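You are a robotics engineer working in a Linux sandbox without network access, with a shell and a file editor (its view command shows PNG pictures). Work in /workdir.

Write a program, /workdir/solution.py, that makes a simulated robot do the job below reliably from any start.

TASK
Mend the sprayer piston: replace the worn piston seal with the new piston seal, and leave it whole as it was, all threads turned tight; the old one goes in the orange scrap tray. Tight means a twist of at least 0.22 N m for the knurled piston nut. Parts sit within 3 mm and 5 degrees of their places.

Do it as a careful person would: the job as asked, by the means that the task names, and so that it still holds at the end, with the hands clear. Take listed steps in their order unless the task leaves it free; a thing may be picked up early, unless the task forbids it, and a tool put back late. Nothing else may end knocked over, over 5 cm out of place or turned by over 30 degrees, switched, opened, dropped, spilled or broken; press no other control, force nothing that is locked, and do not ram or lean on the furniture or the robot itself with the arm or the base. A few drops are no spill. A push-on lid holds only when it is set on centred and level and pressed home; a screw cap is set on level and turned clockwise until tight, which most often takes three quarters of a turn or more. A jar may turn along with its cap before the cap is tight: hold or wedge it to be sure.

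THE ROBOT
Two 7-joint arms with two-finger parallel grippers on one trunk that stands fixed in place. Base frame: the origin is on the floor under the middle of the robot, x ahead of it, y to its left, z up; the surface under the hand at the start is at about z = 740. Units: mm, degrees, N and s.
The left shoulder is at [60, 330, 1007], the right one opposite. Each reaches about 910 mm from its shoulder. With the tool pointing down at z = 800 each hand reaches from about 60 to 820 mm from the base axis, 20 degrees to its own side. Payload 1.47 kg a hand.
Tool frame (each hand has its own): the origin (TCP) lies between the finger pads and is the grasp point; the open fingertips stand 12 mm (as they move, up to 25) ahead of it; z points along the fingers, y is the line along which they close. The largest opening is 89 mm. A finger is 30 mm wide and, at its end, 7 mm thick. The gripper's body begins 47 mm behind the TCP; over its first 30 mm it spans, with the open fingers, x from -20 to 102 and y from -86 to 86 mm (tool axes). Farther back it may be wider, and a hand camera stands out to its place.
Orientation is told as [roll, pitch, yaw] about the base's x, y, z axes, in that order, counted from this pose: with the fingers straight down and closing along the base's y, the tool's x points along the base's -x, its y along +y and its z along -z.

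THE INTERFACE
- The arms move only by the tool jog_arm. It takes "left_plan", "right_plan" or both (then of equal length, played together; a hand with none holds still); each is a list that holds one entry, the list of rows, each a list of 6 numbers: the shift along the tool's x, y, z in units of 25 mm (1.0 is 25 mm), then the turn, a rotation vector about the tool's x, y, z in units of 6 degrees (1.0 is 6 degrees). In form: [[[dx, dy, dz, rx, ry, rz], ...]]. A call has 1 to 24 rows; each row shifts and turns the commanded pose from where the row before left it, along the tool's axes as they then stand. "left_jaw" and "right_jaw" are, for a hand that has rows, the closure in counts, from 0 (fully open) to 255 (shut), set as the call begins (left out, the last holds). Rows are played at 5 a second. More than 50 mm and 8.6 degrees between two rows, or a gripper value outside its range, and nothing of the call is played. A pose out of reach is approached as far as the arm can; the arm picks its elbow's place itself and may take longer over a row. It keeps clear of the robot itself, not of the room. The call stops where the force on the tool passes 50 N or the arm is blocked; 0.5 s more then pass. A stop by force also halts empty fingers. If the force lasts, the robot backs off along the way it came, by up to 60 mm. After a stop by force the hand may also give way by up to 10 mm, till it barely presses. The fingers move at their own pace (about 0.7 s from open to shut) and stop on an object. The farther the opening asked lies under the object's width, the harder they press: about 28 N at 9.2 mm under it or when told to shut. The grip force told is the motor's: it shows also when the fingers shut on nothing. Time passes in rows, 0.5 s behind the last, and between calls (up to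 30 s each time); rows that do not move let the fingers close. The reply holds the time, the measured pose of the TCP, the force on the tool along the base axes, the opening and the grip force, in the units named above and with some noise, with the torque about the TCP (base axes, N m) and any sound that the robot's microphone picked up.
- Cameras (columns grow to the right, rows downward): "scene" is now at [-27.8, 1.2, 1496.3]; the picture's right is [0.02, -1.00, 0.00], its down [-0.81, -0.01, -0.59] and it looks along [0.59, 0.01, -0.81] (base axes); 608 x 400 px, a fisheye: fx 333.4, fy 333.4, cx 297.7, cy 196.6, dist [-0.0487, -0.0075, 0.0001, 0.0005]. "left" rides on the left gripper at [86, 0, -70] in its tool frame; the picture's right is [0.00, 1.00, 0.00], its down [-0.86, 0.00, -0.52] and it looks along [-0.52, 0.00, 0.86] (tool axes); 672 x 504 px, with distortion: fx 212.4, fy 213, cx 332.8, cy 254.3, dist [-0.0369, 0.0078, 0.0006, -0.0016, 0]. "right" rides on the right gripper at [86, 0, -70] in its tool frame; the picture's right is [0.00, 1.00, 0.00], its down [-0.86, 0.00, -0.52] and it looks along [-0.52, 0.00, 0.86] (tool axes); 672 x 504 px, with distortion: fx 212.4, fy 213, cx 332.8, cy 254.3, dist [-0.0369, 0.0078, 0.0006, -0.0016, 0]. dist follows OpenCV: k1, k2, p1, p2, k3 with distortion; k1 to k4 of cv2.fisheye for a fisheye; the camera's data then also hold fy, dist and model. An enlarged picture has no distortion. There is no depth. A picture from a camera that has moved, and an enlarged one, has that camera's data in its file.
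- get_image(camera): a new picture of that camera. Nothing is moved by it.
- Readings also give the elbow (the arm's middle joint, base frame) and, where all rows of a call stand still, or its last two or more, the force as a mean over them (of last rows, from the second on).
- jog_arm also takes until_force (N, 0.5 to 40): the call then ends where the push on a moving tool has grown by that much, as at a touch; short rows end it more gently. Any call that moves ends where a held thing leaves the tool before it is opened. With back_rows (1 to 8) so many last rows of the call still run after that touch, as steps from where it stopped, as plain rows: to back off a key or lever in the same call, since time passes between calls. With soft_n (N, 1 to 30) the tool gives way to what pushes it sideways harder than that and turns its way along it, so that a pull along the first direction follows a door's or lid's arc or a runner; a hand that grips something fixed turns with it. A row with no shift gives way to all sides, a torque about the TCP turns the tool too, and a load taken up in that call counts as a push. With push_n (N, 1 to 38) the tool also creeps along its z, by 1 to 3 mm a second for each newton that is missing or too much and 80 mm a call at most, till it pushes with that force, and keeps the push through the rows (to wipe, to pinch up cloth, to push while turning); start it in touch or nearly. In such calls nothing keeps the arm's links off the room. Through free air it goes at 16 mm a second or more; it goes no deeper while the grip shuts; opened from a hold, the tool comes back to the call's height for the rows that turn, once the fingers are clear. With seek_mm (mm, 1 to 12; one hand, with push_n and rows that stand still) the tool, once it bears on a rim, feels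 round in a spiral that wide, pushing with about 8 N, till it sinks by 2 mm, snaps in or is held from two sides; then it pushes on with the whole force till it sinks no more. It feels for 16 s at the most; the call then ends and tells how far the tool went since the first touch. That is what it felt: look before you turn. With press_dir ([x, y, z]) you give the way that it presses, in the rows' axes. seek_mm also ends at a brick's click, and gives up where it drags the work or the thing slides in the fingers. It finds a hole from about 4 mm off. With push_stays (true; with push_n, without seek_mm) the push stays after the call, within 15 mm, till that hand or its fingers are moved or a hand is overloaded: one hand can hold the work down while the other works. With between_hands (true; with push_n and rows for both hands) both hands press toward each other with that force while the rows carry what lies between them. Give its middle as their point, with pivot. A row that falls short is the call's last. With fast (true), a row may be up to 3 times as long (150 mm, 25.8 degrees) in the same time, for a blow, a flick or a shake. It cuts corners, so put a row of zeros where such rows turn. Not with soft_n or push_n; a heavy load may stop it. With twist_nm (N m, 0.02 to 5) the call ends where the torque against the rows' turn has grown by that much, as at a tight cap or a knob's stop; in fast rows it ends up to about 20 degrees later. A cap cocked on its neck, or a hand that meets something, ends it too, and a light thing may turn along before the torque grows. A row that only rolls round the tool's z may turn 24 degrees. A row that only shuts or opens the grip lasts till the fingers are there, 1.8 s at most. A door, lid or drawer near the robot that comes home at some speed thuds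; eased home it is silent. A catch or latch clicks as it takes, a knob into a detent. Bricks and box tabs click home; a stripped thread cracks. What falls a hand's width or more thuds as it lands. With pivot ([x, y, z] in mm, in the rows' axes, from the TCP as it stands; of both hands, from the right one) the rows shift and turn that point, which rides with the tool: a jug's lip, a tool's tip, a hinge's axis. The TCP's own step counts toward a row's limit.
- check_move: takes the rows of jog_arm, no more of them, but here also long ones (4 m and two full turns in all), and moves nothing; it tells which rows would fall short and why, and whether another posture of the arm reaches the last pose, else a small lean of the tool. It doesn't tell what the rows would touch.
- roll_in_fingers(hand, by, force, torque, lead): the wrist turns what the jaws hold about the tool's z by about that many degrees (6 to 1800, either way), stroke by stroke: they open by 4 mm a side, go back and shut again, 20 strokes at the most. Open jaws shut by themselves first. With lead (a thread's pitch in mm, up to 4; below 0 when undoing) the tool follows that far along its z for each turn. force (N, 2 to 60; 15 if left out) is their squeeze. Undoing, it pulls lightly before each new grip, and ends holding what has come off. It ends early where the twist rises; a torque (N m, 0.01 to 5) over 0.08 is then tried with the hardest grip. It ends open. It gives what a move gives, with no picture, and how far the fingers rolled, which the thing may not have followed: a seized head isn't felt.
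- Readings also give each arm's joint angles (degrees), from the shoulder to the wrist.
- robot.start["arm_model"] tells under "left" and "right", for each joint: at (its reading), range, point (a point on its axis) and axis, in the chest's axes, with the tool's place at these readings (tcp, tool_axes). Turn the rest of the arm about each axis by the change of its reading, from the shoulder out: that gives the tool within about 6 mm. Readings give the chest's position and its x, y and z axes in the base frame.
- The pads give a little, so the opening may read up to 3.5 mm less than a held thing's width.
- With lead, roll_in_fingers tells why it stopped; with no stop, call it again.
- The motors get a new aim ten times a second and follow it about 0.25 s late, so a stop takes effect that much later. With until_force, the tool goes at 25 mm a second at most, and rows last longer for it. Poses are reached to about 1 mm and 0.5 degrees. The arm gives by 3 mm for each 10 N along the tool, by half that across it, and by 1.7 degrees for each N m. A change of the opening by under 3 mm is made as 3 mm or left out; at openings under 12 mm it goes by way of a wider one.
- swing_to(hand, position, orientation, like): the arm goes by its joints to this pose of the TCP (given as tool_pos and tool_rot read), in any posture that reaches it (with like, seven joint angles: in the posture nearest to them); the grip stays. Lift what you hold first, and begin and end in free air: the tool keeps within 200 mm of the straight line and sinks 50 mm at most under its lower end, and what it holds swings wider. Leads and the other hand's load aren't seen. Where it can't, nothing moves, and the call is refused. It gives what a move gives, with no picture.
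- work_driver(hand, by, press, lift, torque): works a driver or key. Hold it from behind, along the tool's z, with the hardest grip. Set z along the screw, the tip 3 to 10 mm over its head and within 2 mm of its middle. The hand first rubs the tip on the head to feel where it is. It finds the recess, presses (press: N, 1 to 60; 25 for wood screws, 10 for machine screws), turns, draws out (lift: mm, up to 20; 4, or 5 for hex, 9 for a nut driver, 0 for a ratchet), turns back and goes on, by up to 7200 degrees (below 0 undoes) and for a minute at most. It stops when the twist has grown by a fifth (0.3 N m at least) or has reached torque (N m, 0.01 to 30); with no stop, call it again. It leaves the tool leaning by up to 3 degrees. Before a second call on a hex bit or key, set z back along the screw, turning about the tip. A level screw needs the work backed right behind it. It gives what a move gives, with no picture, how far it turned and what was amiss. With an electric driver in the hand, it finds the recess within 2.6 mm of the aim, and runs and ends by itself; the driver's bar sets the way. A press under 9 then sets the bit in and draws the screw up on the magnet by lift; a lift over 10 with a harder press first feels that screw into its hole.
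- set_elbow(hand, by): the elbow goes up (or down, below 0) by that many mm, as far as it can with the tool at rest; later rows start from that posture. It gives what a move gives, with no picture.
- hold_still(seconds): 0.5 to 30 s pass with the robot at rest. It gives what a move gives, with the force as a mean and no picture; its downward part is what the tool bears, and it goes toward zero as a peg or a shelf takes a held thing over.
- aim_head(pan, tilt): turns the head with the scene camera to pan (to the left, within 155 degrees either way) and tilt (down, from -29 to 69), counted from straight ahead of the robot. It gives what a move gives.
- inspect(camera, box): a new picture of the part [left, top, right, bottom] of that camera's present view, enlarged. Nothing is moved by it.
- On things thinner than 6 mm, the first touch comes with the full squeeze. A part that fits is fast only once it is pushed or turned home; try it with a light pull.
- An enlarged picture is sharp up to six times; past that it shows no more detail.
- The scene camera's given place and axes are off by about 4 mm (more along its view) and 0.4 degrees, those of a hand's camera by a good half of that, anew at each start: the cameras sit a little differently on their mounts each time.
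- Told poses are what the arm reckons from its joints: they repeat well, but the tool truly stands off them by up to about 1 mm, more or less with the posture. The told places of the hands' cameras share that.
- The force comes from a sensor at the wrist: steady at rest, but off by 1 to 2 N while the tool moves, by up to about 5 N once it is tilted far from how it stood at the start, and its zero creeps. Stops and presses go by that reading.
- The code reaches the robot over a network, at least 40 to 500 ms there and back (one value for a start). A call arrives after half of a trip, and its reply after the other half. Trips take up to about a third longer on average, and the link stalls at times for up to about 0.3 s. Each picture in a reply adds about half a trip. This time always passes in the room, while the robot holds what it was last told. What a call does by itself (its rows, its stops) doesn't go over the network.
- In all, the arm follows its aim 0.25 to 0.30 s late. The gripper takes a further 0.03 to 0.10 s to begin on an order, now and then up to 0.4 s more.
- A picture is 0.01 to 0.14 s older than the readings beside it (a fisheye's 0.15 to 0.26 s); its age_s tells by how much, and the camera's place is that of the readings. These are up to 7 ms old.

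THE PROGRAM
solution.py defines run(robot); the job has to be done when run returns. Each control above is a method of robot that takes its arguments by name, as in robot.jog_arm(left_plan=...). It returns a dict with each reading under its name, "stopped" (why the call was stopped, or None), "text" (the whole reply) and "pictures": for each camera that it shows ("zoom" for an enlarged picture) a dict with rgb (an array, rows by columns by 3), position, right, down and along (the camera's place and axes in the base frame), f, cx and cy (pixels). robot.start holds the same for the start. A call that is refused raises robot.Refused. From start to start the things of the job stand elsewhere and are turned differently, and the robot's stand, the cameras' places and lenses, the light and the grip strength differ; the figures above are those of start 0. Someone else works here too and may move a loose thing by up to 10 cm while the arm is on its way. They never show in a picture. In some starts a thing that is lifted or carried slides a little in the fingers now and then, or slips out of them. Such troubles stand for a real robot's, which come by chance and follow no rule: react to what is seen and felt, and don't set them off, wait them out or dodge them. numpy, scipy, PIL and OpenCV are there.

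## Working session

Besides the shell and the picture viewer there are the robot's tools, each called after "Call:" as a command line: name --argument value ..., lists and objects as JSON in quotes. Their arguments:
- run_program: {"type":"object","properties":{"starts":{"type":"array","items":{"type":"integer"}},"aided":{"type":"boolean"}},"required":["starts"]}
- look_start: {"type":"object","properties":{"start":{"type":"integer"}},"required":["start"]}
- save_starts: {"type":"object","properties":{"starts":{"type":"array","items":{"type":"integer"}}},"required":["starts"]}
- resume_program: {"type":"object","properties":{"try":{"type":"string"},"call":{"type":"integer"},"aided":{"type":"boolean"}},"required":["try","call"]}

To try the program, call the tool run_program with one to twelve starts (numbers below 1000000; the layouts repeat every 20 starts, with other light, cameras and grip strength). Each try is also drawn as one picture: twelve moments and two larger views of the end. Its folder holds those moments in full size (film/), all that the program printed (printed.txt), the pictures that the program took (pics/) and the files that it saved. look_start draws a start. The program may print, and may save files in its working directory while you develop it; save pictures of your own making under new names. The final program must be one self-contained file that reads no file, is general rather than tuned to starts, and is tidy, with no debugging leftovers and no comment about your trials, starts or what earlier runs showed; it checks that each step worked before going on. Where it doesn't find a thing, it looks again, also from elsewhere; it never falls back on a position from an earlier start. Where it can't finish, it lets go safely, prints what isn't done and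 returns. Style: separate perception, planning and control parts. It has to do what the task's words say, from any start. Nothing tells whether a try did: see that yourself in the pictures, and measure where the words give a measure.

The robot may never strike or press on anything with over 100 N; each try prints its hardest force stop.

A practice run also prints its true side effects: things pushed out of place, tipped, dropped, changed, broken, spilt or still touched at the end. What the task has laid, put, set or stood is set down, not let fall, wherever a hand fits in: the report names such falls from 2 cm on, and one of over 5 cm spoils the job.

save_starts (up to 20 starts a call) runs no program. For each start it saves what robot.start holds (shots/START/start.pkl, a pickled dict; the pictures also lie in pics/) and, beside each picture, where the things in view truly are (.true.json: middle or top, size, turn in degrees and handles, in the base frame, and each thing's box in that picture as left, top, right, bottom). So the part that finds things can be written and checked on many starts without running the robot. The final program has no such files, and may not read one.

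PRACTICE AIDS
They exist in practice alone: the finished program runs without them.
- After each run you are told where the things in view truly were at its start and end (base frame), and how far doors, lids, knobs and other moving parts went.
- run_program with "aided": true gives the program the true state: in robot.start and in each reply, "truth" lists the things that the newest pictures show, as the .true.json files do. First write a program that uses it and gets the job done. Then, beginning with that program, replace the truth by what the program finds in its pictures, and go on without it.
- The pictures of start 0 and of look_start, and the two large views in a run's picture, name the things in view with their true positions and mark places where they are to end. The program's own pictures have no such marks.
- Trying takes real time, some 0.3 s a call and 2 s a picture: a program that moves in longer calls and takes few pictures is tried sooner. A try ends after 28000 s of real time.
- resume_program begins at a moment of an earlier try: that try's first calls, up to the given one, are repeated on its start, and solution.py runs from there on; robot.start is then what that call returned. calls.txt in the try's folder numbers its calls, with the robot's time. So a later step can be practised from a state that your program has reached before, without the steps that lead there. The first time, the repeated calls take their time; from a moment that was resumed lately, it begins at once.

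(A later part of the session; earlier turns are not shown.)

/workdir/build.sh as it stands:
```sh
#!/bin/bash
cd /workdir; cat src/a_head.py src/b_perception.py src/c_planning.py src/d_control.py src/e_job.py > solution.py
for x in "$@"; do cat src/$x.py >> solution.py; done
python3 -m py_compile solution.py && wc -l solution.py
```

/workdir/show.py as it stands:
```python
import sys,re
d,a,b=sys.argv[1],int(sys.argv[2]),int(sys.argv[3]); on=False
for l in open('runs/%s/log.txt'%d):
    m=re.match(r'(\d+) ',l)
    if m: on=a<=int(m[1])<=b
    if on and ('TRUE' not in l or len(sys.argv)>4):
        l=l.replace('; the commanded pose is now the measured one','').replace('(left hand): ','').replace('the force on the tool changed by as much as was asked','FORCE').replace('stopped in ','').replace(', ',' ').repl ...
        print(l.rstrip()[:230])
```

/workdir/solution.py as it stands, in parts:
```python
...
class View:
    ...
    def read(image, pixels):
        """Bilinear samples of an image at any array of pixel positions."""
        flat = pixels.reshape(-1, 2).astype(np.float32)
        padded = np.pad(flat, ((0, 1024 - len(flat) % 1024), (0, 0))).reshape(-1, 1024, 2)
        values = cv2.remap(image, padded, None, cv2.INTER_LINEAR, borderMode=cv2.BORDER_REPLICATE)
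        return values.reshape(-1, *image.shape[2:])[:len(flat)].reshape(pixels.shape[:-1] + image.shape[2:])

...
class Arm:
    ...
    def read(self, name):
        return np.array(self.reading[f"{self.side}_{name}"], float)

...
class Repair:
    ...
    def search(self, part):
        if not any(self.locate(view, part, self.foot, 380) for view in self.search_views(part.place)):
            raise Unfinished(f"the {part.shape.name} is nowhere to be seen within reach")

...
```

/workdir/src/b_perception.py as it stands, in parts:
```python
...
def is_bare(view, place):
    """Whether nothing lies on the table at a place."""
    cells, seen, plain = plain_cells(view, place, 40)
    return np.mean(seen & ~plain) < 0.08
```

View /workdir/runs/024_start221/film.png

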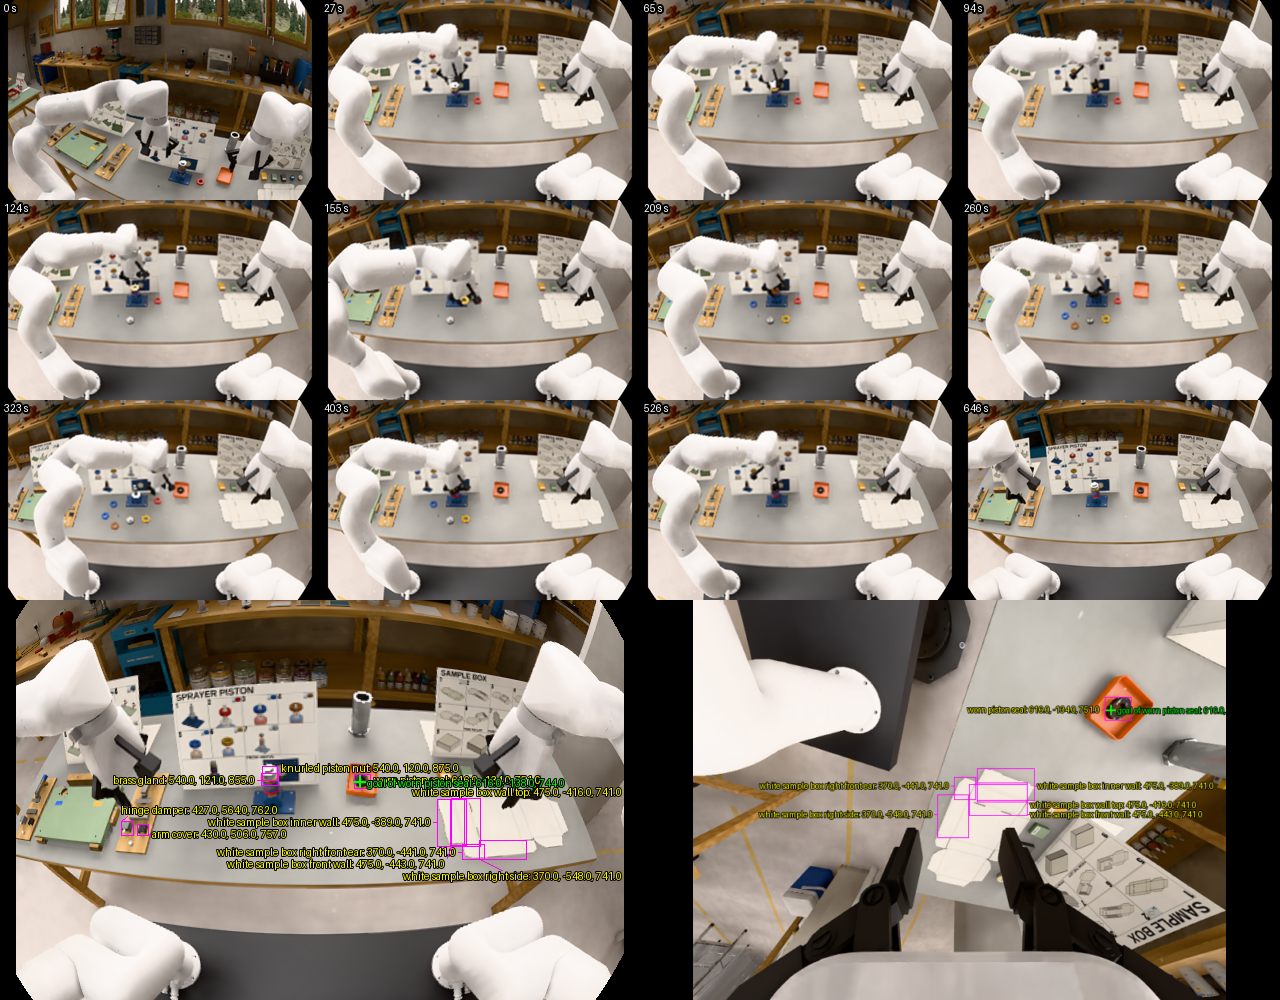

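```bash
cd /workdir && for r in 017 019 022 023 024; do for d in runs/${r}_*; do echo -n "$(basename $d):$(grep -c 'seek=' $d/log.txt) "; done; echo; done; for s in 221 224 228 229; do echo == $s; grep -h "note_camera_error" runs/024_start$s/log.txt | grep '>>' | tail -1;  done; python3 show.py 024_start221 184 212
```

```text
017_start148:0 017_start150:0 017_start153:0 017_start156:0 017_start157:0 017_start159:0 
019_start168:0 019_start170:2 019_start173:3 019_start176:2 019_start177:0 019_start179:0 
022_start204:3 022_start208:0 022_start209:1 022_start210:0 022_start212:1 022_start213:2 022_start214:0 022_start215:0 022_start216:1 022_start217:0 022_start218:1 022_start219:0 
023_start217:0 023_start220:3 023_start221:0 023_start222:0 023_start223:0 023_start225:0 023_start226:0 023_start227:1 023_start231:0 023_start234:1 
024_start221:3 024_start224:2 024_start228:1 024_start229:0 
== 221
   >> note_camera_error [[-3.8, -2.9, -0.1], [-4.0, -2.8, 0.3], [-3.3, -2.6, -0.4], [-3.9, -2.8, 0.2], [-2.8, -2.7, -0.9]]
== 224
   >> note_camera_error [[-2.9, 0.4, 2.1], [-3.2, 0.4, 2.2], [-3.4, 0.7, 2.0], [-3.3, 0.5, 2.2], [-2.0, 0.3, 0.9]]
== 228
   >> note_camera_error [[-3.9, -1.3, 7.2], [-4.2, -1.1, 7.2], [-4.0, -0.5, 6.9], [-3.9, -1.2, 7.2], [-2.8, -1.1, 6.4]]
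== 229
   >> note_camera_error [[-3.4, -1.4, 3.4], [-2.9, -0.5, 2.9], [-2.7, -0.9, 3.4], [-3.5, -1.2, 3.3], [-1.7, -0.9, 1.4]]
184 382.7 take/pick/move l [374.8 223.0 854.1] [0.0 0.1 52.1] F [0.1 0.2 0.0] Tz -0.01 w 60.5 0.2 j 16 -110
185 386.9 take/pick/feel l [373.9 223.0 766.1] [0.1 0.1 52.1] F [-0.1 -0.1 -0.1] Tz 0.0 w 60.5 0.0 j 16 -109 until=5.0
186 388.5 take/pick/grip l [374.9 221.8 766.2] [0.0 0.1 52.1] F [0.4 -0.1 0.3] Tz 0.0 w 43.2 27.1 j 16 -109
187 389.6 fit/move l [374.1 222.9 824.6] [0.0 0.1 52.2] F [0.3 -0.6 -0.2] Tz -0.01 w 43.2 27.4 j 16 -110
188 None inspect left good_hold/look_at_load/look_closely
   >> find_held ('leather' [-3.26 -0.38 25.7] '[376.7 224.5 799. ] e0.82 c0.00 tilt0.0')
   >> good_hold (True [[-2.8 -2.7 -0.9]])
189 393.3 travel/move l [537.8 117.4 929.7] [-0.2 0.1 46.4] F [-0.2 -0.2 -0.4] Tz 0.0 w 43.2 26.7 j 19 -109
190 None inspect left good_hold/look_at_load/look_closely
   >> find_held ('leather' [-3.53 -0.4 25.92] '[540.5 119.5 904.3] e0.85 c0.00 tilt0.0')
   >> good_hold (True [[-2.8 -2.7 -0.9]])
191 395.6 slide_on/move l [537.3 118.0 911.7] [-0.2 0.1 46.5] F [0.2 -0.4 0.2] Tz -0.01 w 43.2 26.9 j 19 -109
192 397.4 slide_on/feel l [537.5 117.5 889.5] [-0.2 0.1 46.5] F [-0.1 -0.2 0.2] Tz -0.01 w 43.2 27.3 j 19 -109 until=6
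193 399.2 slide_on/feel l [537.2 117.5 881.3] [-0.2 0.1 46.5] F [-0.4 0.1 0.1] Tz 0.0 w 43.2 27.1 j 19 -108 until=8 row 6 FORCE; the commanded pose now li
194 403.0 fit/slide_on l [536.8 117.6 852.8] [-0.3 -0.3 46.4] F [0.1 -0.3 0.6] Tz 0.0 w 43.2 26.5 j 19 -108 push=10 seek=4 row 4 it sank and bears again or is held from two sides; the commanded pose is now th went: [-0.7 0.2 -28.9
195 404.4 slide_on/release l [537.0 117.5 852.9] [-0.4 -0.3 46.4] F [0.2 -0.5 0.0] Tz 0.0 w 60.0 0.1 j 19 -108
   >> plan_grasp [60.0 0.0]
196 406.9 approach/travel/move l [512.8 252.6 929.6] [-0.3 0.1 60.3] F [-0.1 -0.4 -0.3] Tz -0.01 w 63.2 0.1 j 10 -110
197 410.5 pick/approach/feel l [513.1 252.0 854.6] [-0.2 0.1 60.3] F [-0.1 -0.2 0.1] Tz 0.0 w 63.2 0.1 j 10 -110 until=5.0
198 None inspect left pick/approach/look_closely
   >> find ['blue pa' '[514.6 251.7 740.1] e0.81 c1.00 tilt0.0']
   >> locate (True 'blue pa' [514.6 251.7 740.1] [0.0 0.0 1.0])
199 411.7 take/pick/move l [515.1 250.9 854.1] [-0.3 0.0 60.2] F [0.1 -0.2 0.1] Tz 0.0 w 63.2 0.0 j 10 -110
200 415.9 take/pick/feel l [515.1 251.1 766.0] [-0.3 0.0 60.2] F [0.2 0.0 0.4] Tz -0.02 w 63.2 0.1 j 10 -110 until=5.0
201 417.8 take/pick/grip l [515.0 251.1 766.2] [-0.3 0.0 60.2] F [0.2 -0.3 0.9] Tz -0.01 w 43.9 27.7 j 10 -110
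202 418.8 fit/move l [514.8 251.5 823.9] [-0.2 0.1 60.2] F [0.1 0.0 0.1] Tz 0.0 w 43.9 27.8 j 9 -110
203 None inspect left good_hold/look_at_load/look_closely
   >> find_held ('blue pa' [-2.33 -0.4 25.81] '[516.5 252.6 798. ] e0.84 c0.00 tilt0.0')
   >> good_hold (True [[-2.8 -2.7 -0.9]])
204 422.2 travel/move l [538.5 117.6 929.3] [-0.1 0.1 46.4] F [0.1 -0.2 0.3] Tz 0.0 w 43.9 27.9 j 16 -108
205 None inspect left good_hold/look_at_load/look_closely
   >> find_held ('blue pa' [-2.72 -0.33 26.14] '[540.7 118.9 903.1] e0.89 c0.00 tilt0.0')
   >> good_hold (True [[-2.8 -2.7 -0.9]])
206 424.4 slide_on/move l [538.2 118.1 911.9] [-0.2 0.1 46.5] F [-0.1 -0.3 0.1] Tz 0.01 w 43.9 27.9 j 16 -108
207 426.3 slide_on/feel l [538.8 117.7 889.4] [-0.1 0.1 46.5] F [0.1 -0.2 0.5] Tz 0.0 w 43.9 27.8 j 16 -108 until=6
208 427.5 slide_on/settle l [537.2 118.1 890.5] [-0.2 0.1 46.5] F [0.1 0.1 0.1] Tz -0.01 w 43.9 28.3 j 16 -108
209 428.7 slide_on/settle l [538.2 117.7 890.4] [0.2 -0.2 46.5] F [0.1 -0.2 0.3] Tz -0.01 w 43.9 27.8 j 16 -108
210 430.5 slide_on/feel l [538.1 118.1 881.5] [-0.1 0.1 46.5] F [-0.7 0.3 0.4] Tz 0.0 w 43.9 28.0 j 16 -108 until=8 row 6 FORCE; the commanded pose now li
211 433.9 fit/slide_on l [537.5 117.7 863.9] [0.0 -0.3 46.4] F [-0.1 0.1 1.0] Tz -0.01 w 43.9 28.2 j 16 -107 push=10 seek=4 row 4 it sank and bears again or is held from two sides; the commanded pose is now th went: [-1.1 -0.1 -17
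212 435.4 slide_on/release l [537.5 117.7 863.9] [-0.1 -0.3 46.4] F [0.0 0.0 0.2] Tz -0.01 w 60.0 0.1 j 16 -107
   >> plan_grasp [33.0 0.0]
```

```bash
cd /workdir && ./build.sh && python3 - <<'E'
import ast,re,collections
src=open('solution.py').read(); t=ast.parse(src)
names=collections.Counter(re.findall(r'[A-Za-z_]\w*',src))
defs=set()
for n in ast.walk(t):
    if isinstance(n,(ast.FunctionDef,ast.ClassDef)): defs.add(n.name)
    if isinstance(n,ast.Name) and isinstance(n.ctx,ast.Store): defs.add(n.id)
    if isinstance(n,ast.Attribute) and isinstance(n.ctx,ast.Store): defs.add(n.attr)
    if isinstance(n,(ast.Import,ast.ImportFrom)):
        for a in n.names: defs.add(a.asname or a.name)
print('used once:',[d for d in defs if names[d]<2])
for f in ast.walk(t):
    if isinstance(f,ast.FunctionDef):
        loads={n.id for n in ast.walk(f) if isinstance(n,ast.Name) and isinstance(n.ctx,ast.Load)}
        stores={n.id for n in ast.walk(f) if isinstance(n,ast.Name) and isinstance(n.ctx,ast.Store)}|{a.arg for a in f.args.args}
        un=stores-loads-{'_','self'}
        if un: print(f.name,un)
print('longest',max(map(len,src.split('\n'))))
print([l for l in src.split('\n') if re.search(r'truth|open\(|pickle|imwrite|debug|trial|layout|start \d|sleep',l)])
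E
md5sum solution.py
```

```text
1356 solution.py
used once: ['run']
anywhere {'places'}
is_bare {'cells'}
longest 120
['    def is_open(self, places):', '        likely = (distance(places, self.foot) > 35) & self.table.is_open(places)']
9392dd7d76b468e0413f1682e7a2a684  solution.py
```

```bash
cd /workdir && sed -i 's/    cells, seen, plain = plain_cells(view, place, 40)/    _, seen, plain = plain_cells(view, place, 40)/' src/b_perception.py && ./build.sh && md5sum solution.py && cp -r src bak/src_025 && cp solution.py bak/solution_025.py
```

```text
1356 solution.py
ba2f6518893d7296577b42dfc32dfb62  solution.py
```

Call:
run_program --starts '[1000,1001,1002,1003,1004,1005,1006,1007,1008,1009]'

```text
start 1000: the program ran to its end; ended at 602 s after 287 calls; force stops 0; side effects: none; picture: runs/025_start1000/film.png
truly, at the start (base frame, mm): new piston seal middle [328.0, 33.0, 747.0], turned -145.0 degrees; blue packing ring middle [490.0, 70.0, 821.0], turned -90.0 degrees; leather packing ring middle [490.0, 70.0, 832.0], turned -90.0 degrees; blue packing ring middle [490.0, 70.0, 843.0], turned -90.0 degrees; brass gland middle [490.0, 70.0, 855.0], turned -90.0 degrees; knurled piston nut middle [490.0, 70.0, 875.0], turned -90.0 degrees; worn piston seal middle [490.0, 70.0, 809.0], turned -90.0 degrees; scrap top [495.0, -100.0, 744.0], turned 176.0 degrees; orange scrap tray middle [495.0, -100.0, 752.0], turned 176.0 degrees
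truly, at the end (base frame, mm): new piston seal middle [490.0, 70.0, 809.0], turned -158.0 degrees; blue packing ring middle [490.0, 70.0, 821.0], turned -114.0 degrees; leather packing ring middle [490.0, 70.0, 832.0], turned -69.0 degrees; blue packing ring middle [490.0, 70.0, 843.0], turned -106.0 degrees; brass gland middle [490.0, 70.0, 855.0], turned -86.0 degrees; knurled piston nut middle [490.0, 70.0, 875.0], turned 118.0 degrees; worn piston seal middle [495.0, -101.0, 751.0], turned -74.0 degrees; scrap top [495.0, -100.0, 744.0], turned 176.0 degrees; arm cover middle [380.0, 456.0, 757.0], turned -90.0 degrees; door buffer middle [330.0, 485.0, 752.0], turned -90.0 degrees; hinge damper middle [377.0, 514.0, 762.0], turned -90.0 degrees; white sample box inner wall middle [425.0, -439.0, 741.0], turned to 0.0 degrees (shut 90.0, open 0.0); white sample box right front ear middle [320.0, -491.0, 741.0], turned to -0.0 degrees (shut 90.0, open 0.0); flange cover middle [427.0, 485.0, 755.0], turned -90.0 degrees; white sample box wall top middle [425.0, -466.0, 741.0], turned to -0.0 degrees (shut 90.0, open 0.0); white sample box front wall middle [425.0, -493.0, 741.0], turned to -0.0 degrees (shut 90.0, open 0.0)
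truly, parts that move: white sample box inner wall turns from 90 (shut) to 0 (open) degrees: 0 at the start, 0 to 0 on the way, 0 at the end; white sample box right front ear turns from 90 (shut) to 0 (open) degrees: -0 at the start, -0 to -0 on the way, -0 at the end; white sample box wall top turns from 90 (shut) to 0 (open) degrees: -0 at the start, -0 to -0 on the way, -0 at the end; white sample box front wall turns from 90 (shut) to 0 (open) degrees: -0 at the start, -0 to -0 on the way, -0 at the end; white sample box right side turns from 90 (shut) to 0 (open) degrees: 0 at the start, 0 to 0 on the way, 0 at the end; white sample box left front ear turns from 90 (shut) to 0 (open) degrees: -0 at the start, -0 to -0 on the way, -0 at the end
The nut has borne a twist of 0.48 N m.
The piston is whole on its new seal, the nut is tight and the worn seal is in the scrap tray.

start 1001: the program ran to its end; ended at 710 s after 306 calls; force stops 0; side effects: none; picture: runs/025_start1001/film.png
truly, at the start (base frame, mm): new piston seal middle [541.0, 2.0, 747.0], turned -131.0 degrees; blue packing ring middle [540.0, 120.0, 821.0], turned -90.0 degrees; leather packing ring middle [540.0, 120.0, 832.0], turned -90.0 degrees; blue packing ring middle [540.0, 120.0, 843.0], turned -90.0 degrees; brass gland middle [540.0, 120.0, 855.0], turned -90.0 degrees; knurled piston nut middle [540.0, 120.0, 875.0], turned -90.0 degrees; worn piston seal middle [540.0, 120.0, 809.0], turned -90.0 degrees; scrap top [616.0, -138.0, 744.0], turned 171.0 degrees; orange scrap tray middle [616.0, -138.0, 752.0], turned 171.0 degrees; white sample box inner wall middle [475.0, -389.0, 741.0], turned to 0.0 degrees (shut 90.0, open 0.0); leaflet middle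 [694.0, 206.0, 873.0], turned -87.0 degrees
truly, at the end (base frame, mm): new piston seal middle [540.0, 120.0, 809.0], turned -110.0 degrees; blue packing ring middle [540.0, 120.0, 821.0], turned -109.0 degrees; leather packing ring middle [540.0, 120.0, 832.0], turned -92.0 degrees; blue packing ring middle [540.0, 120.0, 843.0], turned -105.0 degrees; brass gland middle [540.0, 120.0, 855.0], turned -76.0 degrees; knurled piston nut middle [540.0, 120.0, 875.0], turned 143.0 degrees; worn piston seal middle [615.0, -134.0, 751.0], turned -146.0 degrees; scrap top [616.0, -138.0, 744.0], turned 171.0 degrees; white sample box right front ear middle [370.0, -441.0, 741.0], turned to -0.0 degrees (shut 90.0, open 0.0); white sample box inner wall middle [475.0, -389.0, 741.0], turned to 0.0 degrees (shut 90.0, open 0.0); arm cover middle [430.0, 506.0, 757.0], turned -90.0 degrees; white sample box wall top middle [475.0, -416.0, 741.0], turned to -0.0 degrees (shut 90.0, open 0.0); door buffer middle [380.0, 535.0, 752.0], turned -90.0 degrees; white sample box front wall middle [475.0, -443.0, 741.0], turned to -0.0 degrees (shut 90.0, open 0.0); white sample box right side middle [370.0, -548.0, 741.0], turned to 0.0 degrees (shut 90.0, open 0.0); hinge damper middle [427.0, 564.0, 762.0], turned -90.0 degrees
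truly, parts that move: white sample box inner wall turns from 90 (shut) to 0 (open) degrees: 0 at the start, 0 to 0 on the way, 0 at the end; white sample box right front ear turns from 90 (shut) to 0 (open) degrees: -0 at the start, -0 to -0 on the way, -0 at the end; white sample box wall top turns from 90 (shut) to 0 (open) degrees: -0 at the start, -0 to -0 on the way, -0 at the end; white sample box front wall turns from 90 (shut) to 0 (open) degrees: -0 at the start, -0 to -0 on the way, -0 at the end; white sample box right side turns from 90 (shut) to 0 (open) degrees: 0 at the start, 0 to 0 on the way, 0 at the end; white sample box left front ear turns from 90 (shut) to 0 (open) degrees: -0 at the start, -0 to -0 on the way, -0 at the end
The nut has borne a twist of 0.45 N m.
The piston is whole on its new seal, the nut is tight and the worn seal is in the scrap tray.

start 1002: the program ran to its end; ended at 651 s after 308 calls; force stops 0; side effects: none; picture: runs/025_start1002/film.png
truly, at the start (base frame, mm): new piston seal middle [381.0, 50.0, 747.0], turned 87.0 degrees; blue packing ring middle [490.0, 70.0, 821.0], turned -90.0 degrees; leather packing ring middle [490.0, 70.0, 832.0], turned -90.0 degrees; blue packing ring middle [490.0, 70.0, 843.0], turned -90.0 degrees; brass gland middle [490.0, 70.0, 855.0], turned -90.0 degrees; knurled piston nut middle [490.0, 70.0, 875.0], turned -90.0 degrees; worn piston seal middle [490.0, 70.0, 809.0], turned -90.0 degrees; scrap top [438.0, -102.0, 744.0], turned -96.0 degrees; orange scrap tray middle [438.0, -102.0, 752.0], turned -96.0 degrees
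truly, at the end (base frame, mm): new piston seal middle [490.0, 70.0, 809.0], turned 96.0 degrees; blue packing ring middle [490.0, 70.0, 821.0], turned -115.0 degrees; leather packing ring middle [490.0, 70.0, 832.0], turned -70.0 degrees; blue packing ring middle [490.0, 70.0, 843.0], turned -101.0 degrees; brass gland middle [490.0, 70.0, 855.0], turned -86.0 degrees; knurled piston nut middle [490.0, 70.0, 875.0], turned 120.0 degrees; worn piston seal middle [439.0, -101.0, 751.0], turned -98.0 degrees; scrap top [438.0, -102.0, 744.0], turned -96.0 degrees; arm cover middle [380.0, 456.0, 757.0], turned -90.0 degrees; door buffer middle [330.0, 485.0, 752.0], turned -90.0 degrees; hinge damper middle [377.0, 514.0, 762.0], turned -90.0 degrees; white sample box inner wall middle [425.0, -439.0, 741.0], turned to 0.0 degrees (shut 90.0, open 0.0); white sample box right front ear middle [320.0, -491.0, 741.0], turned to -0.0 degrees (shut 90.0, open 0.0); flange cover middle [427.0, 485.0, 755.0], turned -90.0 degrees; white sample box wall top middle [425.0, -466.0, 741.0], turned to -0.0 degrees (shut 90.0, open 0.0); white sample box front wall middle [425.0, -493.0, 741.0], turned to -0.0 degrees (shut 90.0, open 0.0)
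truly, parts that move: white sample box inner wall turns from 90 (shut) to 0 (open) degrees: 0 at the start, 0 to 0 on the way, 0 at the end; white sample box right front ear turns from 90 (shut) to 0 (open) degrees: -0 at the start, -0 to -0 on the way, -0 at the end; white sample box wall top turns from 90 (shut) to 0 (open) degrees: -0 at the start, -0 to -0 on the way, -0 at the end; white sample box front wall turns from 90 (shut) to 0 (open) degrees: -0 at the start, -0 to -0 on the way, -0 at the end; white sample box right side turns from 90 (shut) to 0 (open) degrees: 0 at the start, 0 to 0 on the way, 0 at the end; white sample box left front ear turns from 90 (shut) to 0 (open) degrees: -0 at the start, -0 to -0 on the way, -0 at the end
The nut has borne a twist of 0.49 N m.
The piston is whole on its new seal, the nut is tight and the worn seal is in the scrap tray.

start 1003: the program ran to its end; ended at 563 s after 279 calls; force stops 0; side effects: none; picture: runs/025_start1003/film.png
truly, at the start (base frame, mm): new piston seal middle [400.0, 58.0, 747.0], turned 62.0 degrees; blue packing ring middle [540.0, 170.0, 821.0], turned -90.0 degrees; leather packing ring middle [540.0, 170.0, 832.0], turned -90.0 degrees; blue packing ring middle [540.0, 170.0, 843.0], turned -90.0 degrees; brass gland middle [540.0, 170.0, 855.0], turned -90.0 degrees; knurled piston nut middle [540.0, 170.0, 875.0], turned -90.0 degrees; worn piston seal middle [540.0, 170.0, 809.0], turned -90.0 degrees; scrap top [539.0, -18.0, 744.0], turned 1.0 degrees; arm cover middle [430.0, 556.0, 757.0], turned -90.0 degrees; orange scrap tray middle [539.0, -18.0, 752.0], turned 1.0 degrees
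truly, at the end (base frame, mm): new piston seal middle [540.0, 170.0, 809.0], turned 82.0 degrees; blue packing ring middle [540.0, 170.0, 821.0], turned -114.0 degrees; leather packing ring middle [540.0, 170.0, 832.0], turned -70.0 degrees; blue packing ring middle [540.0, 170.0, 843.0], turned -105.0 degrees; brass gland middle [540.0, 170.0, 855.0], turned -99.0 degrees; knurled piston nut middle [540.0, 170.0, 875.0], turned 139.0 degrees; worn piston seal middle [540.0, -16.0, 751.0], turned -82.0 degrees; scrap top [539.0, -18.0, 744.0], turned 1.0 degrees; white sample box right front ear middle [370.0, -391.0, 741.0], turned to -0.0 degrees (shut 90.0, open 0.0); white sample box inner wall middle [475.0, -339.0, 741.0], turned to 0.0 degrees (shut 90.0, open 0.0); white sample box wall top middle [475.0, -366.0, 741.0], turned to -0.0 degrees (shut 90.0, open 0.0); white sample box front wall middle [475.0, -393.0, 741.0], turned to -0.0 degrees (shut 90.0, open 0.0); white sample box right side middle [370.0, -498.0, 741.0], turned to 0.0 degrees (shut 90.0, open 0.0); arm cover middle [430.0, 556.0, 757.0], turned -90.0 degrees; white sample box middle [475.0, -498.0, 741.0], turned -180.0 degrees; door buffer middle [380.0, 585.0, 752.0], turned -90.0 degrees
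truly, parts that move: white sample box right front ear turns from 90 (shut) to 0 (open) degrees: -0 at the start, -0 to -0 on the way, -0 at the end; white sample box inner wall turns from 90 (shut) to 0 (open) degrees: 0 at the start, 0 to 0 on the way, 0 at the end; white sample box wall top turns from 90 (shut) to 0 (open) degrees: -0 at the start, -0 to -0 on the way, -0 at the end; white sample box front wall turns from 90 (shut) to 0 (open) degrees: -0 at the start, -0 to -0 on the way, -0 at the end; white sample box right side turns from 90 (shut) to 0 (open) degrees: 0 at the start, 0 to 0 on the way, 0 at the end; white sample box left front ear turns from 90 (shut) to 0 (open) degrees: -0 at the start, -0 to -0 on the way, -0 at the end
The nut has borne a twist of 0.43 N m.
The piston is whole on its new seal, the nut is tight and the worn seal is in the scrap tray.

start 1004: the program ran to its end; ended at 921 s after 383 calls; force stops 0; side effects: none; picture: runs/025_start1004/film.png
truly, at the start (base frame, mm): new piston seal middle [640.0, -1.0, 747.0], turned 136.0 degrees; blue packing ring middle [540.0, 20.0, 821.0], turned -90.0 degrees; leather packing ring middle [540.0, 20.0, 832.0], turned -90.0 degrees; blue packing ring middle [540.0, 20.0, 843.0], turned -90.0 degrees; brass gland middle [540.0, 20.0, 855.0], turned -90.0 degrees; knurled piston nut middle [540.0, 20.0, 875.0], turned -90.0 degrees; worn piston seal middle [540.0, 20.0, 809.0], turned -90.0 degrees; scrap top [569.0, -156.0, 744.0], turned 69.0 degrees; orange scrap tray middle [569.0, -156.0, 752.0], turned 69.0 degrees
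truly, at the end (base frame, mm): new piston seal middle [540.0, 20.0, 809.0], turned 133.0 degrees; blue packing ring middle [540.0, 20.0, 821.0], turned -100.0 degrees; leather packing ring middle [540.0, 20.0, 832.0], turned -91.0 degrees; blue packing ring middle [540.0, 20.0, 843.0], turned -76.0 degrees; brass gland middle [540.0, 20.0, 855.0], turned -87.0 degrees; knurled piston nut middle [540.0, 20.0, 875.0], turned -50.0 degrees; worn piston seal middle [559.0, -147.0, 751.0], turned -141.0 degrees; scrap top [569.0, -156.0, 744.0], turned 69.0 degrees; door buffer middle [380.0, 435.0, 752.0], turned -90.0 degrees; arm cover middle [430.0, 406.0, 757.0], turned -90.0 degrees; hinge damper middle [427.0, 464.0, 762.0], turned -90.0 degrees; flange cover middle [477.0, 435.0, 755.0], turned -90.0 degrees; fittings board middle [505.0, 435.0, 752.0], turned -90.0 degrees; white sample box right front ear middle [370.0, -541.0, 741.0], turned to -0.0 degrees (shut 90.0, open 0.0); white sample box inner wall middle [475.0, -489.0, 741.0], turned to 0.0 degrees (shut 90.0, open 0.0); white sample box wall top middle [475.0, -516.0, 741.0], turned to -0.0 degrees (shut 90.0, open 0.0)
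truly, parts that move: white sample box right front ear turns from 90 (shut) to 0 (open) degrees: -0 at the start, -0 to -0 on the way, -0 at the end; white sample box inner wall turns from 90 (shut) to 0 (open) degrees: 0 at the start, 0 to 0 on the way, 0 at the end; white sample box wall top turns from 90 (shut) to 0 (open) degrees: -0 at the start, -0 to -0 on the way, -0 at the end; white sample box front wall turns from 90 (shut) to 0 (open) degrees: -0 at the start, -0 to -0 on the way, -0 at the end; white sample box left front ear turns from 90 (shut) to 0 (open) degrees: -0 at the start, -0 to -0 on the way, -0 at the end
The nut has borne a twist of 0.41 N m.
The piston is whole on its new seal, the nut is tight and the worn seal is in the scrap tray.

start 1005: the program ran to its end; ended at 761 s after 353 calls; force stops 0; side effects: none; picture: runs/025_start1005/film.png
truly, at the start (base frame, mm): new piston seal middle [371.0, -20.0, 747.0], turned -96.0 degrees; blue packing ring middle [440.0, 120.0, 821.0], turned -90.0 degrees; leather packing ring middle [440.0, 120.0, 832.0], turned -90.0 degrees; blue packing ring middle [440.0, 120.0, 843.0], turned -90.0 degrees; brass gland middle [440.0, 120.0, 855.0], turned -90.0 degrees; knurled piston nut middle [440.0, 120.0, 875.0], turned -90.0 degrees; worn piston seal middle [440.0, 120.0, 809.0], turned -90.0 degrees; scrap top [502.0, -79.0, 744.0], turned -172.0 degrees; orange scrap tray middle [502.0, -79.0, 752.0], turned -172.0 degrees; white sample box inner wall middle [375.0, -390.0, 741.0], turned to 0.0 degrees (shut 90.0, open 0.0); leaflet middle [665.0, 201.0, 873.0], turned -89.0 degrees
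truly, at the end (base frame, mm): new piston seal middle [440.0, 120.0, 809.0], turned -76.0 degrees; blue packing ring middle [440.0, 120.0, 821.0], turned -64.0 degrees; leather packing ring middle [440.0, 120.0, 832.0], turned -124.0 degrees; blue packing ring middle [440.0, 120.0, 843.0], turned -67.0 degrees; brass gland middle [440.0, 120.0, 855.0], turned -107.0 degrees; knurled piston nut middle [440.0, 120.0, 875.0], turned 153.0 degrees; worn piston seal middle [500.0, -82.0, 751.0], turned -41.0 degrees; scrap top [502.0, -79.0, 744.0], turned -172.0 degrees; white sample box inner wall middle [375.0, -390.0, 741.0], turned to 0.0 degrees (shut 90.0, open 0.0); white sample box wall top middle [375.0, -416.0, 741.0], turned to -0.0 degrees (shut 90.0, open 0.0); white sample box right front ear middle [270.0, -441.0, 741.0], turned to -0.0 degrees (shut 90.0, open 0.0); white sample box front wall middle [375.0, -443.0, 741.0], turned to -0.0 degrees (shut 90.0, open 0.0); arm cover middle [330.0, 506.0, 757.0], turned -90.0 degrees; door buffer middle [280.0, 535.0, 752.0], turned -90.0 degrees; flange cover middle [377.0, 535.0, 755.0], turned -90.0 degrees; hinge damper middle [327.0, 564.0, 762.0], turned -90.0 degrees
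truly, parts that move: white sample box inner wall turns from 90 (shut) to 0 (open) degrees: 0 at the start, 0 to 0 on the way, 0 at the end; white sample box wall top turns from 90 (shut) to 0 (open) degrees: -0 at the start, -0 to -0 on the way, -0 at the end; white sample box right front ear turns from 90 (shut) to 0 (open) degrees: -0 at the start, -0 to -0 on the way, -0 at the end; white sample box front wall turns from 90 (shut) to 0 (open) degrees: -0 at the start, -0 to -0 on the way, -0 at the end; white sample box left front ear turns from 90 (shut) to 0 (open) degrees: -0 at the start, -0 to -0 on the way, -0 at the end; white sample box right side turns from 90 (shut) to 0 (open) degrees: 0 at the start, 0 to 0 on the way, 0 at the end
The nut has borne a twist of 0.53 N m.
The piston is whole on its new seal, the nut is tight and the worn seal is in the scrap tray.

start 1006: the program ran to its end; ended at 614 s after 272 calls; force stops 0; side effects: none; picture: runs/025_start1006/film.png
truly, at the start (base frame, mm): new piston seal middle [596.0, -111.0, 747.0], turned -32.0 degrees; blue packing ring middle [640.0, 120.0, 821.0], turned -90.0 degrees; leather packing ring middle [640.0, 120.0, 832.0], turned -90.0 degrees; blue packing ring middle [640.0, 120.0, 843.0], turned -90.0 degrees; brass gland middle [640.0, 120.0, 855.0], turned -90.0 degrees; knurled piston nut middle [640.0, 120.0, 875.0], turned -90.0 degrees; worn piston seal middle [640.0, 120.0, 809.0], turned -90.0 degrees; scrap top [497.0, 56.0, 744.0], turned 50.0 degrees; orange scrap tray middle [497.0, 56.0, 752.0], turned 50.0 degrees
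truly, at the end (base frame, mm): new piston seal middle [640.0, 120.0, 809.0], turned -12.0 degrees; blue packing ring middle [640.0, 120.0, 821.0], turned -109.0 degrees; leather packing ring middle [640.0, 120.0, 832.0], turned -109.0 degrees; blue packing ring middle [640.0, 120.0, 843.0], turned -99.0 degrees; brass gland middle [640.0, 120.0, 855.0], turned -89.0 degrees; knurled piston nut middle [640.0, 120.0, 875.0], turned -141.0 degrees; worn piston seal middle [496.0, 57.0, 751.0], turned -31.0 degrees; scrap top [497.0, 56.0, 744.0], turned 50.0 degrees; white sample box right front ear middle [470.0, -441.0, 741.0], turned to -0.0 degrees (shut 90.0, open 0.0); door buffer middle [480.0, 535.0, 752.0], turned -90.0 degrees; arm cover middle [530.0, 506.0, 757.0], turned -90.0 degrees; white sample box right side middle [470.0, -548.0, 741.0], turned to 0.0 degrees (shut 90.0, open 0.0); white sample box inner wall middle [575.0, -390.0, 741.0], turned to 0.0 degrees (shut 90.0, open 0.0)
truly, parts that move: white sample box right front ear turns from 90 (shut) to 0 (open) degrees: -0 at the start, -0 to -0 on the way, -0 at the end; white sample box right side turns from 90 (shut) to 0 (open) degrees: 0 at the start, 0 to 0 on the way, 0 at the end; white sample box inner wall turns from 90 (shut) to 0 (open) degrees: 0 at the start, 0 to 0 on the way, 0 at the end; white sample box wall top turns from 90 (shut) to 0 (open) degrees: -0 at the start, -0 to -0 on the way, -0 at the end; white sample box front wall turns from 90 (shut) to 0 (open) degrees: -0 at the start, -0 to -0 on the way, -0 at the end; white sample box left front ear turns from 90 (shut) to 0 (open) degrees: -0 at the start, -0 to -0 on the way, -0 at the end
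The nut has borne a twist of 0.45 N m.
The piston is whole on its new seal, the nut is tight and the worn seal is in the scrap tray.

start 1007: the program ran to its end; ended at 648 s after 270 calls; force stops 0; side effects: none; picture: runs/025_start1007/film.png
truly, at the start (base frame, mm): new piston seal middle [412.0, 7.0, 747.0], turned -158.0 degrees; blue packing ring middle [540.0, -30.0, 821.0], turned -90.0 degrees; leather packing ring middle [540.0, -30.0, 832.0], turned -90.0 degrees; blue packing ring middle [540.0, -30.0, 843.0], turned -90.0 degrees; brass gland middle [540.0, -30.0, 855.0], turned -90.0 degrees; knurled piston nut middle [540.0, -30.0, 875.0], turned -90.0 degrees; worn piston seal middle [540.0, -30.0, 809.0], turned -90.0 degrees; scrap top [524.0, -185.0, 744.0], turned 24.0 degrees; orange scrap tray middle [524.0, -185.0, 752.0], turned 24.0 degrees
truly, at the end (base frame, mm): new piston seal middle [540.0, -30.0, 809.0], turned -152.0 degrees; blue packing ring middle [540.0, -30.0, 821.0], turned -110.0 degrees; leather packing ring middle [540.0, -30.0, 832.0], turned -100.0 degrees; blue packing ring middle [540.0, -30.0, 843.0], turned -90.0 degrees; brass gland middle [540.0, -30.0, 855.0], turned -80.0 degrees; knurled piston nut middle [540.0, -30.0, 875.0], turned 117.0 degrees; worn piston seal middle [521.0, -184.0, 751.0], turned -36.0 degrees; scrap top [524.0, -185.0, 744.0], turned 24.0 degrees; door buffer middle [380.0, 385.0, 752.0], turned -90.0 degrees; arm cover middle [430.0, 356.0, 757.0], turned -90.0 degrees; hinge damper middle [427.0, 414.0, 762.0], turned -90.0 degrees; flange cover middle [477.0, 385.0, 755.0], turned -90.0 degrees; fittings board middle [505.0, 385.0, 752.0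], turned -90.0 degrees; yellow taped hinge middle [585.0, 385.0, 766.0], turned -90.0 degrees; orange scrap tray middle [524.0, -185.0, 752.0], turned 24.0 degrees; white sample box inner wall middle [475.0, -539.0, 741.0], turned to 0.0 degrees (shut 90.0, open 0.0)
truly, parts that move: white sample box inner wall turns from 90 (shut) to 0 (open) degrees: 0 at the start, 0 to 0 on the way, 0 at the end; white sample box right front ear turns from 90 (shut) to 0 (open) degrees: -0 at the start, -0 to -0 on the way, -0 at the end; white sample box wall top turns from 90 (shut) to 0 (open) degrees: -0 at the start, -0 to -0 on the way, -0 at the end; white sample box left front ear turns from 90 (shut) to 0 (open) degrees: -0 at the start, -0 to -0 on the way, -0 at the end; white sample box front wall turns from 90 (shut) to 0 (open) degrees: -0 at the start, -0 to -0 on the way, -0 at the end
The nut has borne a twist of 0.47 N m.
The piston is whole on its new seal, the nut is tight and the worn seal is in the scrap tray.

start 1008: the program ran to its end; ended at 677 s after 299 calls; force stops 0; side effects: none; picture: runs/025_start1008/film.png
truly, at the start (base frame, mm): new piston seal middle [430.0, -37.0, 747.0], turned 149.0 degrees; blue packing ring middle [540.0, 70.0, 821.0], turned -90.0 degrees; leather packing ring middle [540.0, 70.0, 832.0], turned -90.0 degrees; blue packing ring middle [540.0, 70.0, 843.0], turned -90.0 degrees; brass gland middle [540.0, 70.0, 855.0], turned -90.0 degrees; knurled piston nut middle [540.0, 70.0, 875.0], turned -90.0 degrees; worn piston seal middle [540.0, 70.0, 809.0], turned -90.0 degrees; scrap top [511.0, -159.0, 744.0], turned 89.0 degrees; orange scrap tray middle [511.0, -159.0,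 752.0], turned 89.0 degrees
truly, at the end (base frame, mm): new piston seal middle [540.0, 70.0, 809.0], turned 166.0 degrees; blue packing ring middle [540.0, 70.0, 821.0], turned -105.0 degrees; leather packing ring middle [540.0, 70.0, 832.0], turned -76.0 degrees; blue packing ring middle [540.0, 71.0, 843.0], turned -92.0 degrees; brass gland middle [540.0, 70.0, 855.0], turned -101.0 degrees; knurled piston nut middle [540.0, 70.0, 875.0], turned 104.0 degrees; worn piston seal middle [509.0, -164.0, 751.0], turned -100.0 degrees; scrap top [511.0, -159.0, 744.0], turned 89.0 degrees; arm cover middle [430.0, 456.0, 757.0], turned -90.0 degrees; door buffer middle [380.0, 485.0, 752.0], turned -90.0 degrees; white sample box right front ear middle [370.0, -491.0, 741.0], turned to -0.0 degrees (shut 90.0, open 0.0); hinge damper middle [427.0, 514.0, 762.0], turned -90.0 degrees; white sample box inner wall middle [475.0, -439.0, 741.0], turned to 0.0 degrees (shut 90.0, open 0.0); flange cover middle [477.0, 485.0, 755.0], turned -90.0 degrees; white sample box wall top middle [475.0, -466.0, 741.0], turned to -0.0 degrees (shut 90.0, open 0.0); white sample box front wall middle [475.0, -493.0, 741.0], turned to -0.0 degrees (shut 90.0, open 0.0)
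truly, parts that move: white sample box right front ear turns from 90 (shut) to 0 (open) degrees: -0 at the start, -0 to -0 on the way, -0 at the end; white sample box inner wall turns from 90 (shut) to 0 (open) degrees: 0 at the start, 0 to 0 on the way, 0 at the end; white sample box wall top turns from 90 (shut) to 0 (open) degrees: -0 at the start, -0 to -0 on the way, -0 at the end; white sample box front wall turns from 90 (shut) to 0 (open) degrees: -0 at the start, -0 to -0 on the way, -0 at the end; white sample box left front ear turns from 90 (shut) to 0 (open) degrees: -0 at the start, -0 to -0 on the way, -0 at the end
The nut has borne a twist of 0.48 N m.
The piston is whole on its new seal, the nut is tight and the worn seal is in the scrap tray.

start 1009: the program ran to its end; ended at 558 s after 271 calls; force stops 0; side effects: none; picture: runs/025_start1009/film.png
truly, at the start (base frame, mm): new piston seal middle [491.0, -51.0, 747.0], turned 125.0 degrees; blue packing ring middle [640.0, 70.0, 821.0], turned -90.0 degrees; leather packing ring middle [640.0, 70.0, 832.0], turned -90.0 degrees; blue packing ring middle [640.0, 70.0, 843.0], turned -90.0 degrees; brass gland middle [640.0, 70.0, 855.0], turned -90.0 degrees; knurled piston nut middle [640.0, 70.0, 875.0], turned -90.0 degrees; worn piston seal middle [640.0, 70.0, 809.0], turned -90.0 degrees; scrap top [505.0, -188.0, 744.0], turned -6.0 degrees
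truly, at the end (base frame, mm): new piston seal middle [640.0, 70.0, 809.0], turned 143.0 degrees; blue packing ring middle [640.0, 70.0, 821.0], turned -74.0 degrees; leather packing ring middle [640.0, 70.0, 832.0], turned -95.0 degrees; blue packing ring middle [640.0, 70.0, 843.0], turned -94.0 degrees; brass gland middle [640.0, 70.0, 855.0], turned -99.0 degrees; knurled piston nut middle [640.0, 70.0, 875.0], turned -134.0 degrees; worn piston seal middle [504.0, -187.0, 751.0], turned -80.0 degrees; scrap top [505.0, -188.0, 744.0], turned -6.0 degrees; door buffer middle [480.0, 485.0, 752.0], turned -90.0 degrees; white sample box right front ear middle [470.0, -491.0, 741.0], turned to -0.0 degrees (shut 90.0, open 0.0); arm cover middle [530.0, 456.0, 757.0], turned -90.0 degrees; orange scrap tray middle [505.0, -188.0, 752.0], turned -6.0 degrees; hinge damper middle [527.0, 514.0, 762.0], turned -90.0 degrees
truly, parts that move: white sample box right front ear turns from 90 (shut) to 0 (open) degrees: -0 at the start, -0 to -0 on the way, -0 at the end; white sample box inner wall turns from 90 (shut) to 0 (open) degrees: 0 at the start, 0 to 0 on the way, 0 at the end; white sample box wall top turns from 90 (shut) to 0 (open) degrees: -0 at the start, -0 to -0 on the way, -0 at the end; white sample box front wall turns from 90 (shut) to 0 (open) degrees: -0 at the start, -0 to -0 on the way, -0 at the end; white sample box left front ear turns from 90 (shut) to 0 (open) degrees: -0 at the start, -0 to -0 on the way, -0 at the end; white sample box right side turns from 90 (shut) to 0 (open) degrees: 0 at the start, 0 to 0 on the way, 0 at the end
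The nut has borne a twist of 0.43 N m.
The piston is whole on its new seal, the nut is tight and the worn seal is in the scrap tray.
```

```bash
cd /workdir && ls runs/025_start1004 runs/025_start1004/film && head -c 1500 runs/025_start1004/calls.txt; echo; for d in runs/025_*; do echo "$(basename $d): $(grep -c -i 'left the tool' $d/calls.txt) slips, $(grep -c -i 'thud' $d/calls.txt) thuds, $(grep -c -i 'crack' $d/calls.txt) cracks"; done
```

```text
runs/025_start1004:
calls.txt
film
film.png
pics
printed.txt
solution.py

runs/025_start1004/film:
00_0s.png
01_47s.png
02_76s.png
03_124s.png
04_158s.png
05_223s.png
06_280s.png
07_392s.png
08_485s.png
09_672s.png
10_793s.png
11_921s.png
1 1.8 s swing_to
2 3.9 s swing_to
3 5.3 s aim_head
4 5.7 s inspect
5 9.8 s jog_arm
6 10.2 s get_image
7 16.3 s jog_arm
8 16.7 s get_image
9 23.0 s jog_arm
10 26.0 s jog_arm
11 27.4 s jog_arm
12 31.8 s jog_arm
13 33.7 s swing_to
14 35.1 s aim_head
15 35.5 s inspect
16 40.3 s jog_arm
17 40.6 s get_image
18 46.7 s jog_arm
19 49.5 s jog_arm
20 51.0 s jog_arm
21 52.3 s jog_arm
22 53.6 s jog_arm
23 55.7 s jog_arm
24 59.6 s jog_arm
25 63.5 s jog_arm
26 67.6 s jog_arm
27 71.6 s jog_arm
28 75.9 s jog_arm
29 79.9 s jog_arm
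30 84.2 s jog_arm
31 88.2 s jog_arm
32 92.2 s jog_arm
33 96.2 s jog_arm
34 100.4 s jog_arm
35 104.3 s jog_arm
36 108.6 s jog_arm
37 112.6 s jog_arm
38 116.9 s jog_arm
39 118.6 s jog_arm
40 119.8 s jog_arm
41 123.8 s jog_arm
42 128.6 s jog_arm
43 130.3 s jog_arm
44 132.4 s jog_arm
45 133.5 s jog_arm
46 135.3 s jog_arm
47 135.6 s get_image
48 137.3 s jog_arm
49 140.2 s jog_arm
50 142.7 s jog_arm
51 144.4 s jog_arm
52 150.1 s jog_arm
53 153.7 s jog_arm
54 156.8 s jog_arm
55 158.3 s jog_arm
56 159.8 s jog_arm
57 161.2 s jog_arm
58 163.3 s jog_arm
59 165.6 s jog_arm
60 166.7 s jog_arm
61 167.1 s inspect
62 170.0 s jog_arm
63 170.3 s get_image
64 172.1 s jog_arm
65 175.0 s jog_arm
66 177.6 s jog_arm
67 179.3 s jog_arm
68 182.2 s jog_arm
69 185.7 s jog_arm
70 187.1 s jog_arm
71 188.7 s jog_arm
72 190.1 s jog_arm
73 192.0 s jog_arm
74 194.9 s jog_arm
75 196.1 s jog_arm
76 196.5 s inspect
77 199.4 s jog_arm
78 199.7 s get_image
79 201.5 s jog_arm
80 204.4 s jog_arm
81 206.9 s
025_start1000: 0 slips, 0 thuds, 0 cracks
025_start1001: 0 slips, 0 thuds, 0 cracks
025_start1002: 0 slips, 0 thuds, 0 cracks
025_start1003: 0 slips, 0 thuds, 0 cracks
025_start1004: 0 slips, 0 thuds, 0 cracks
025_start1005: 0 slips, 0 thuds, 0 cracks
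025_start1006: 0 slips, 0 thuds, 0 cracks
025_start1007: 0 slips, 0 thuds, 0 cracks
025_start1008: 0 slips, 0 thuds, 0 cracks
025_start1009: 0 slips, 0 thuds, 0 cracks
```

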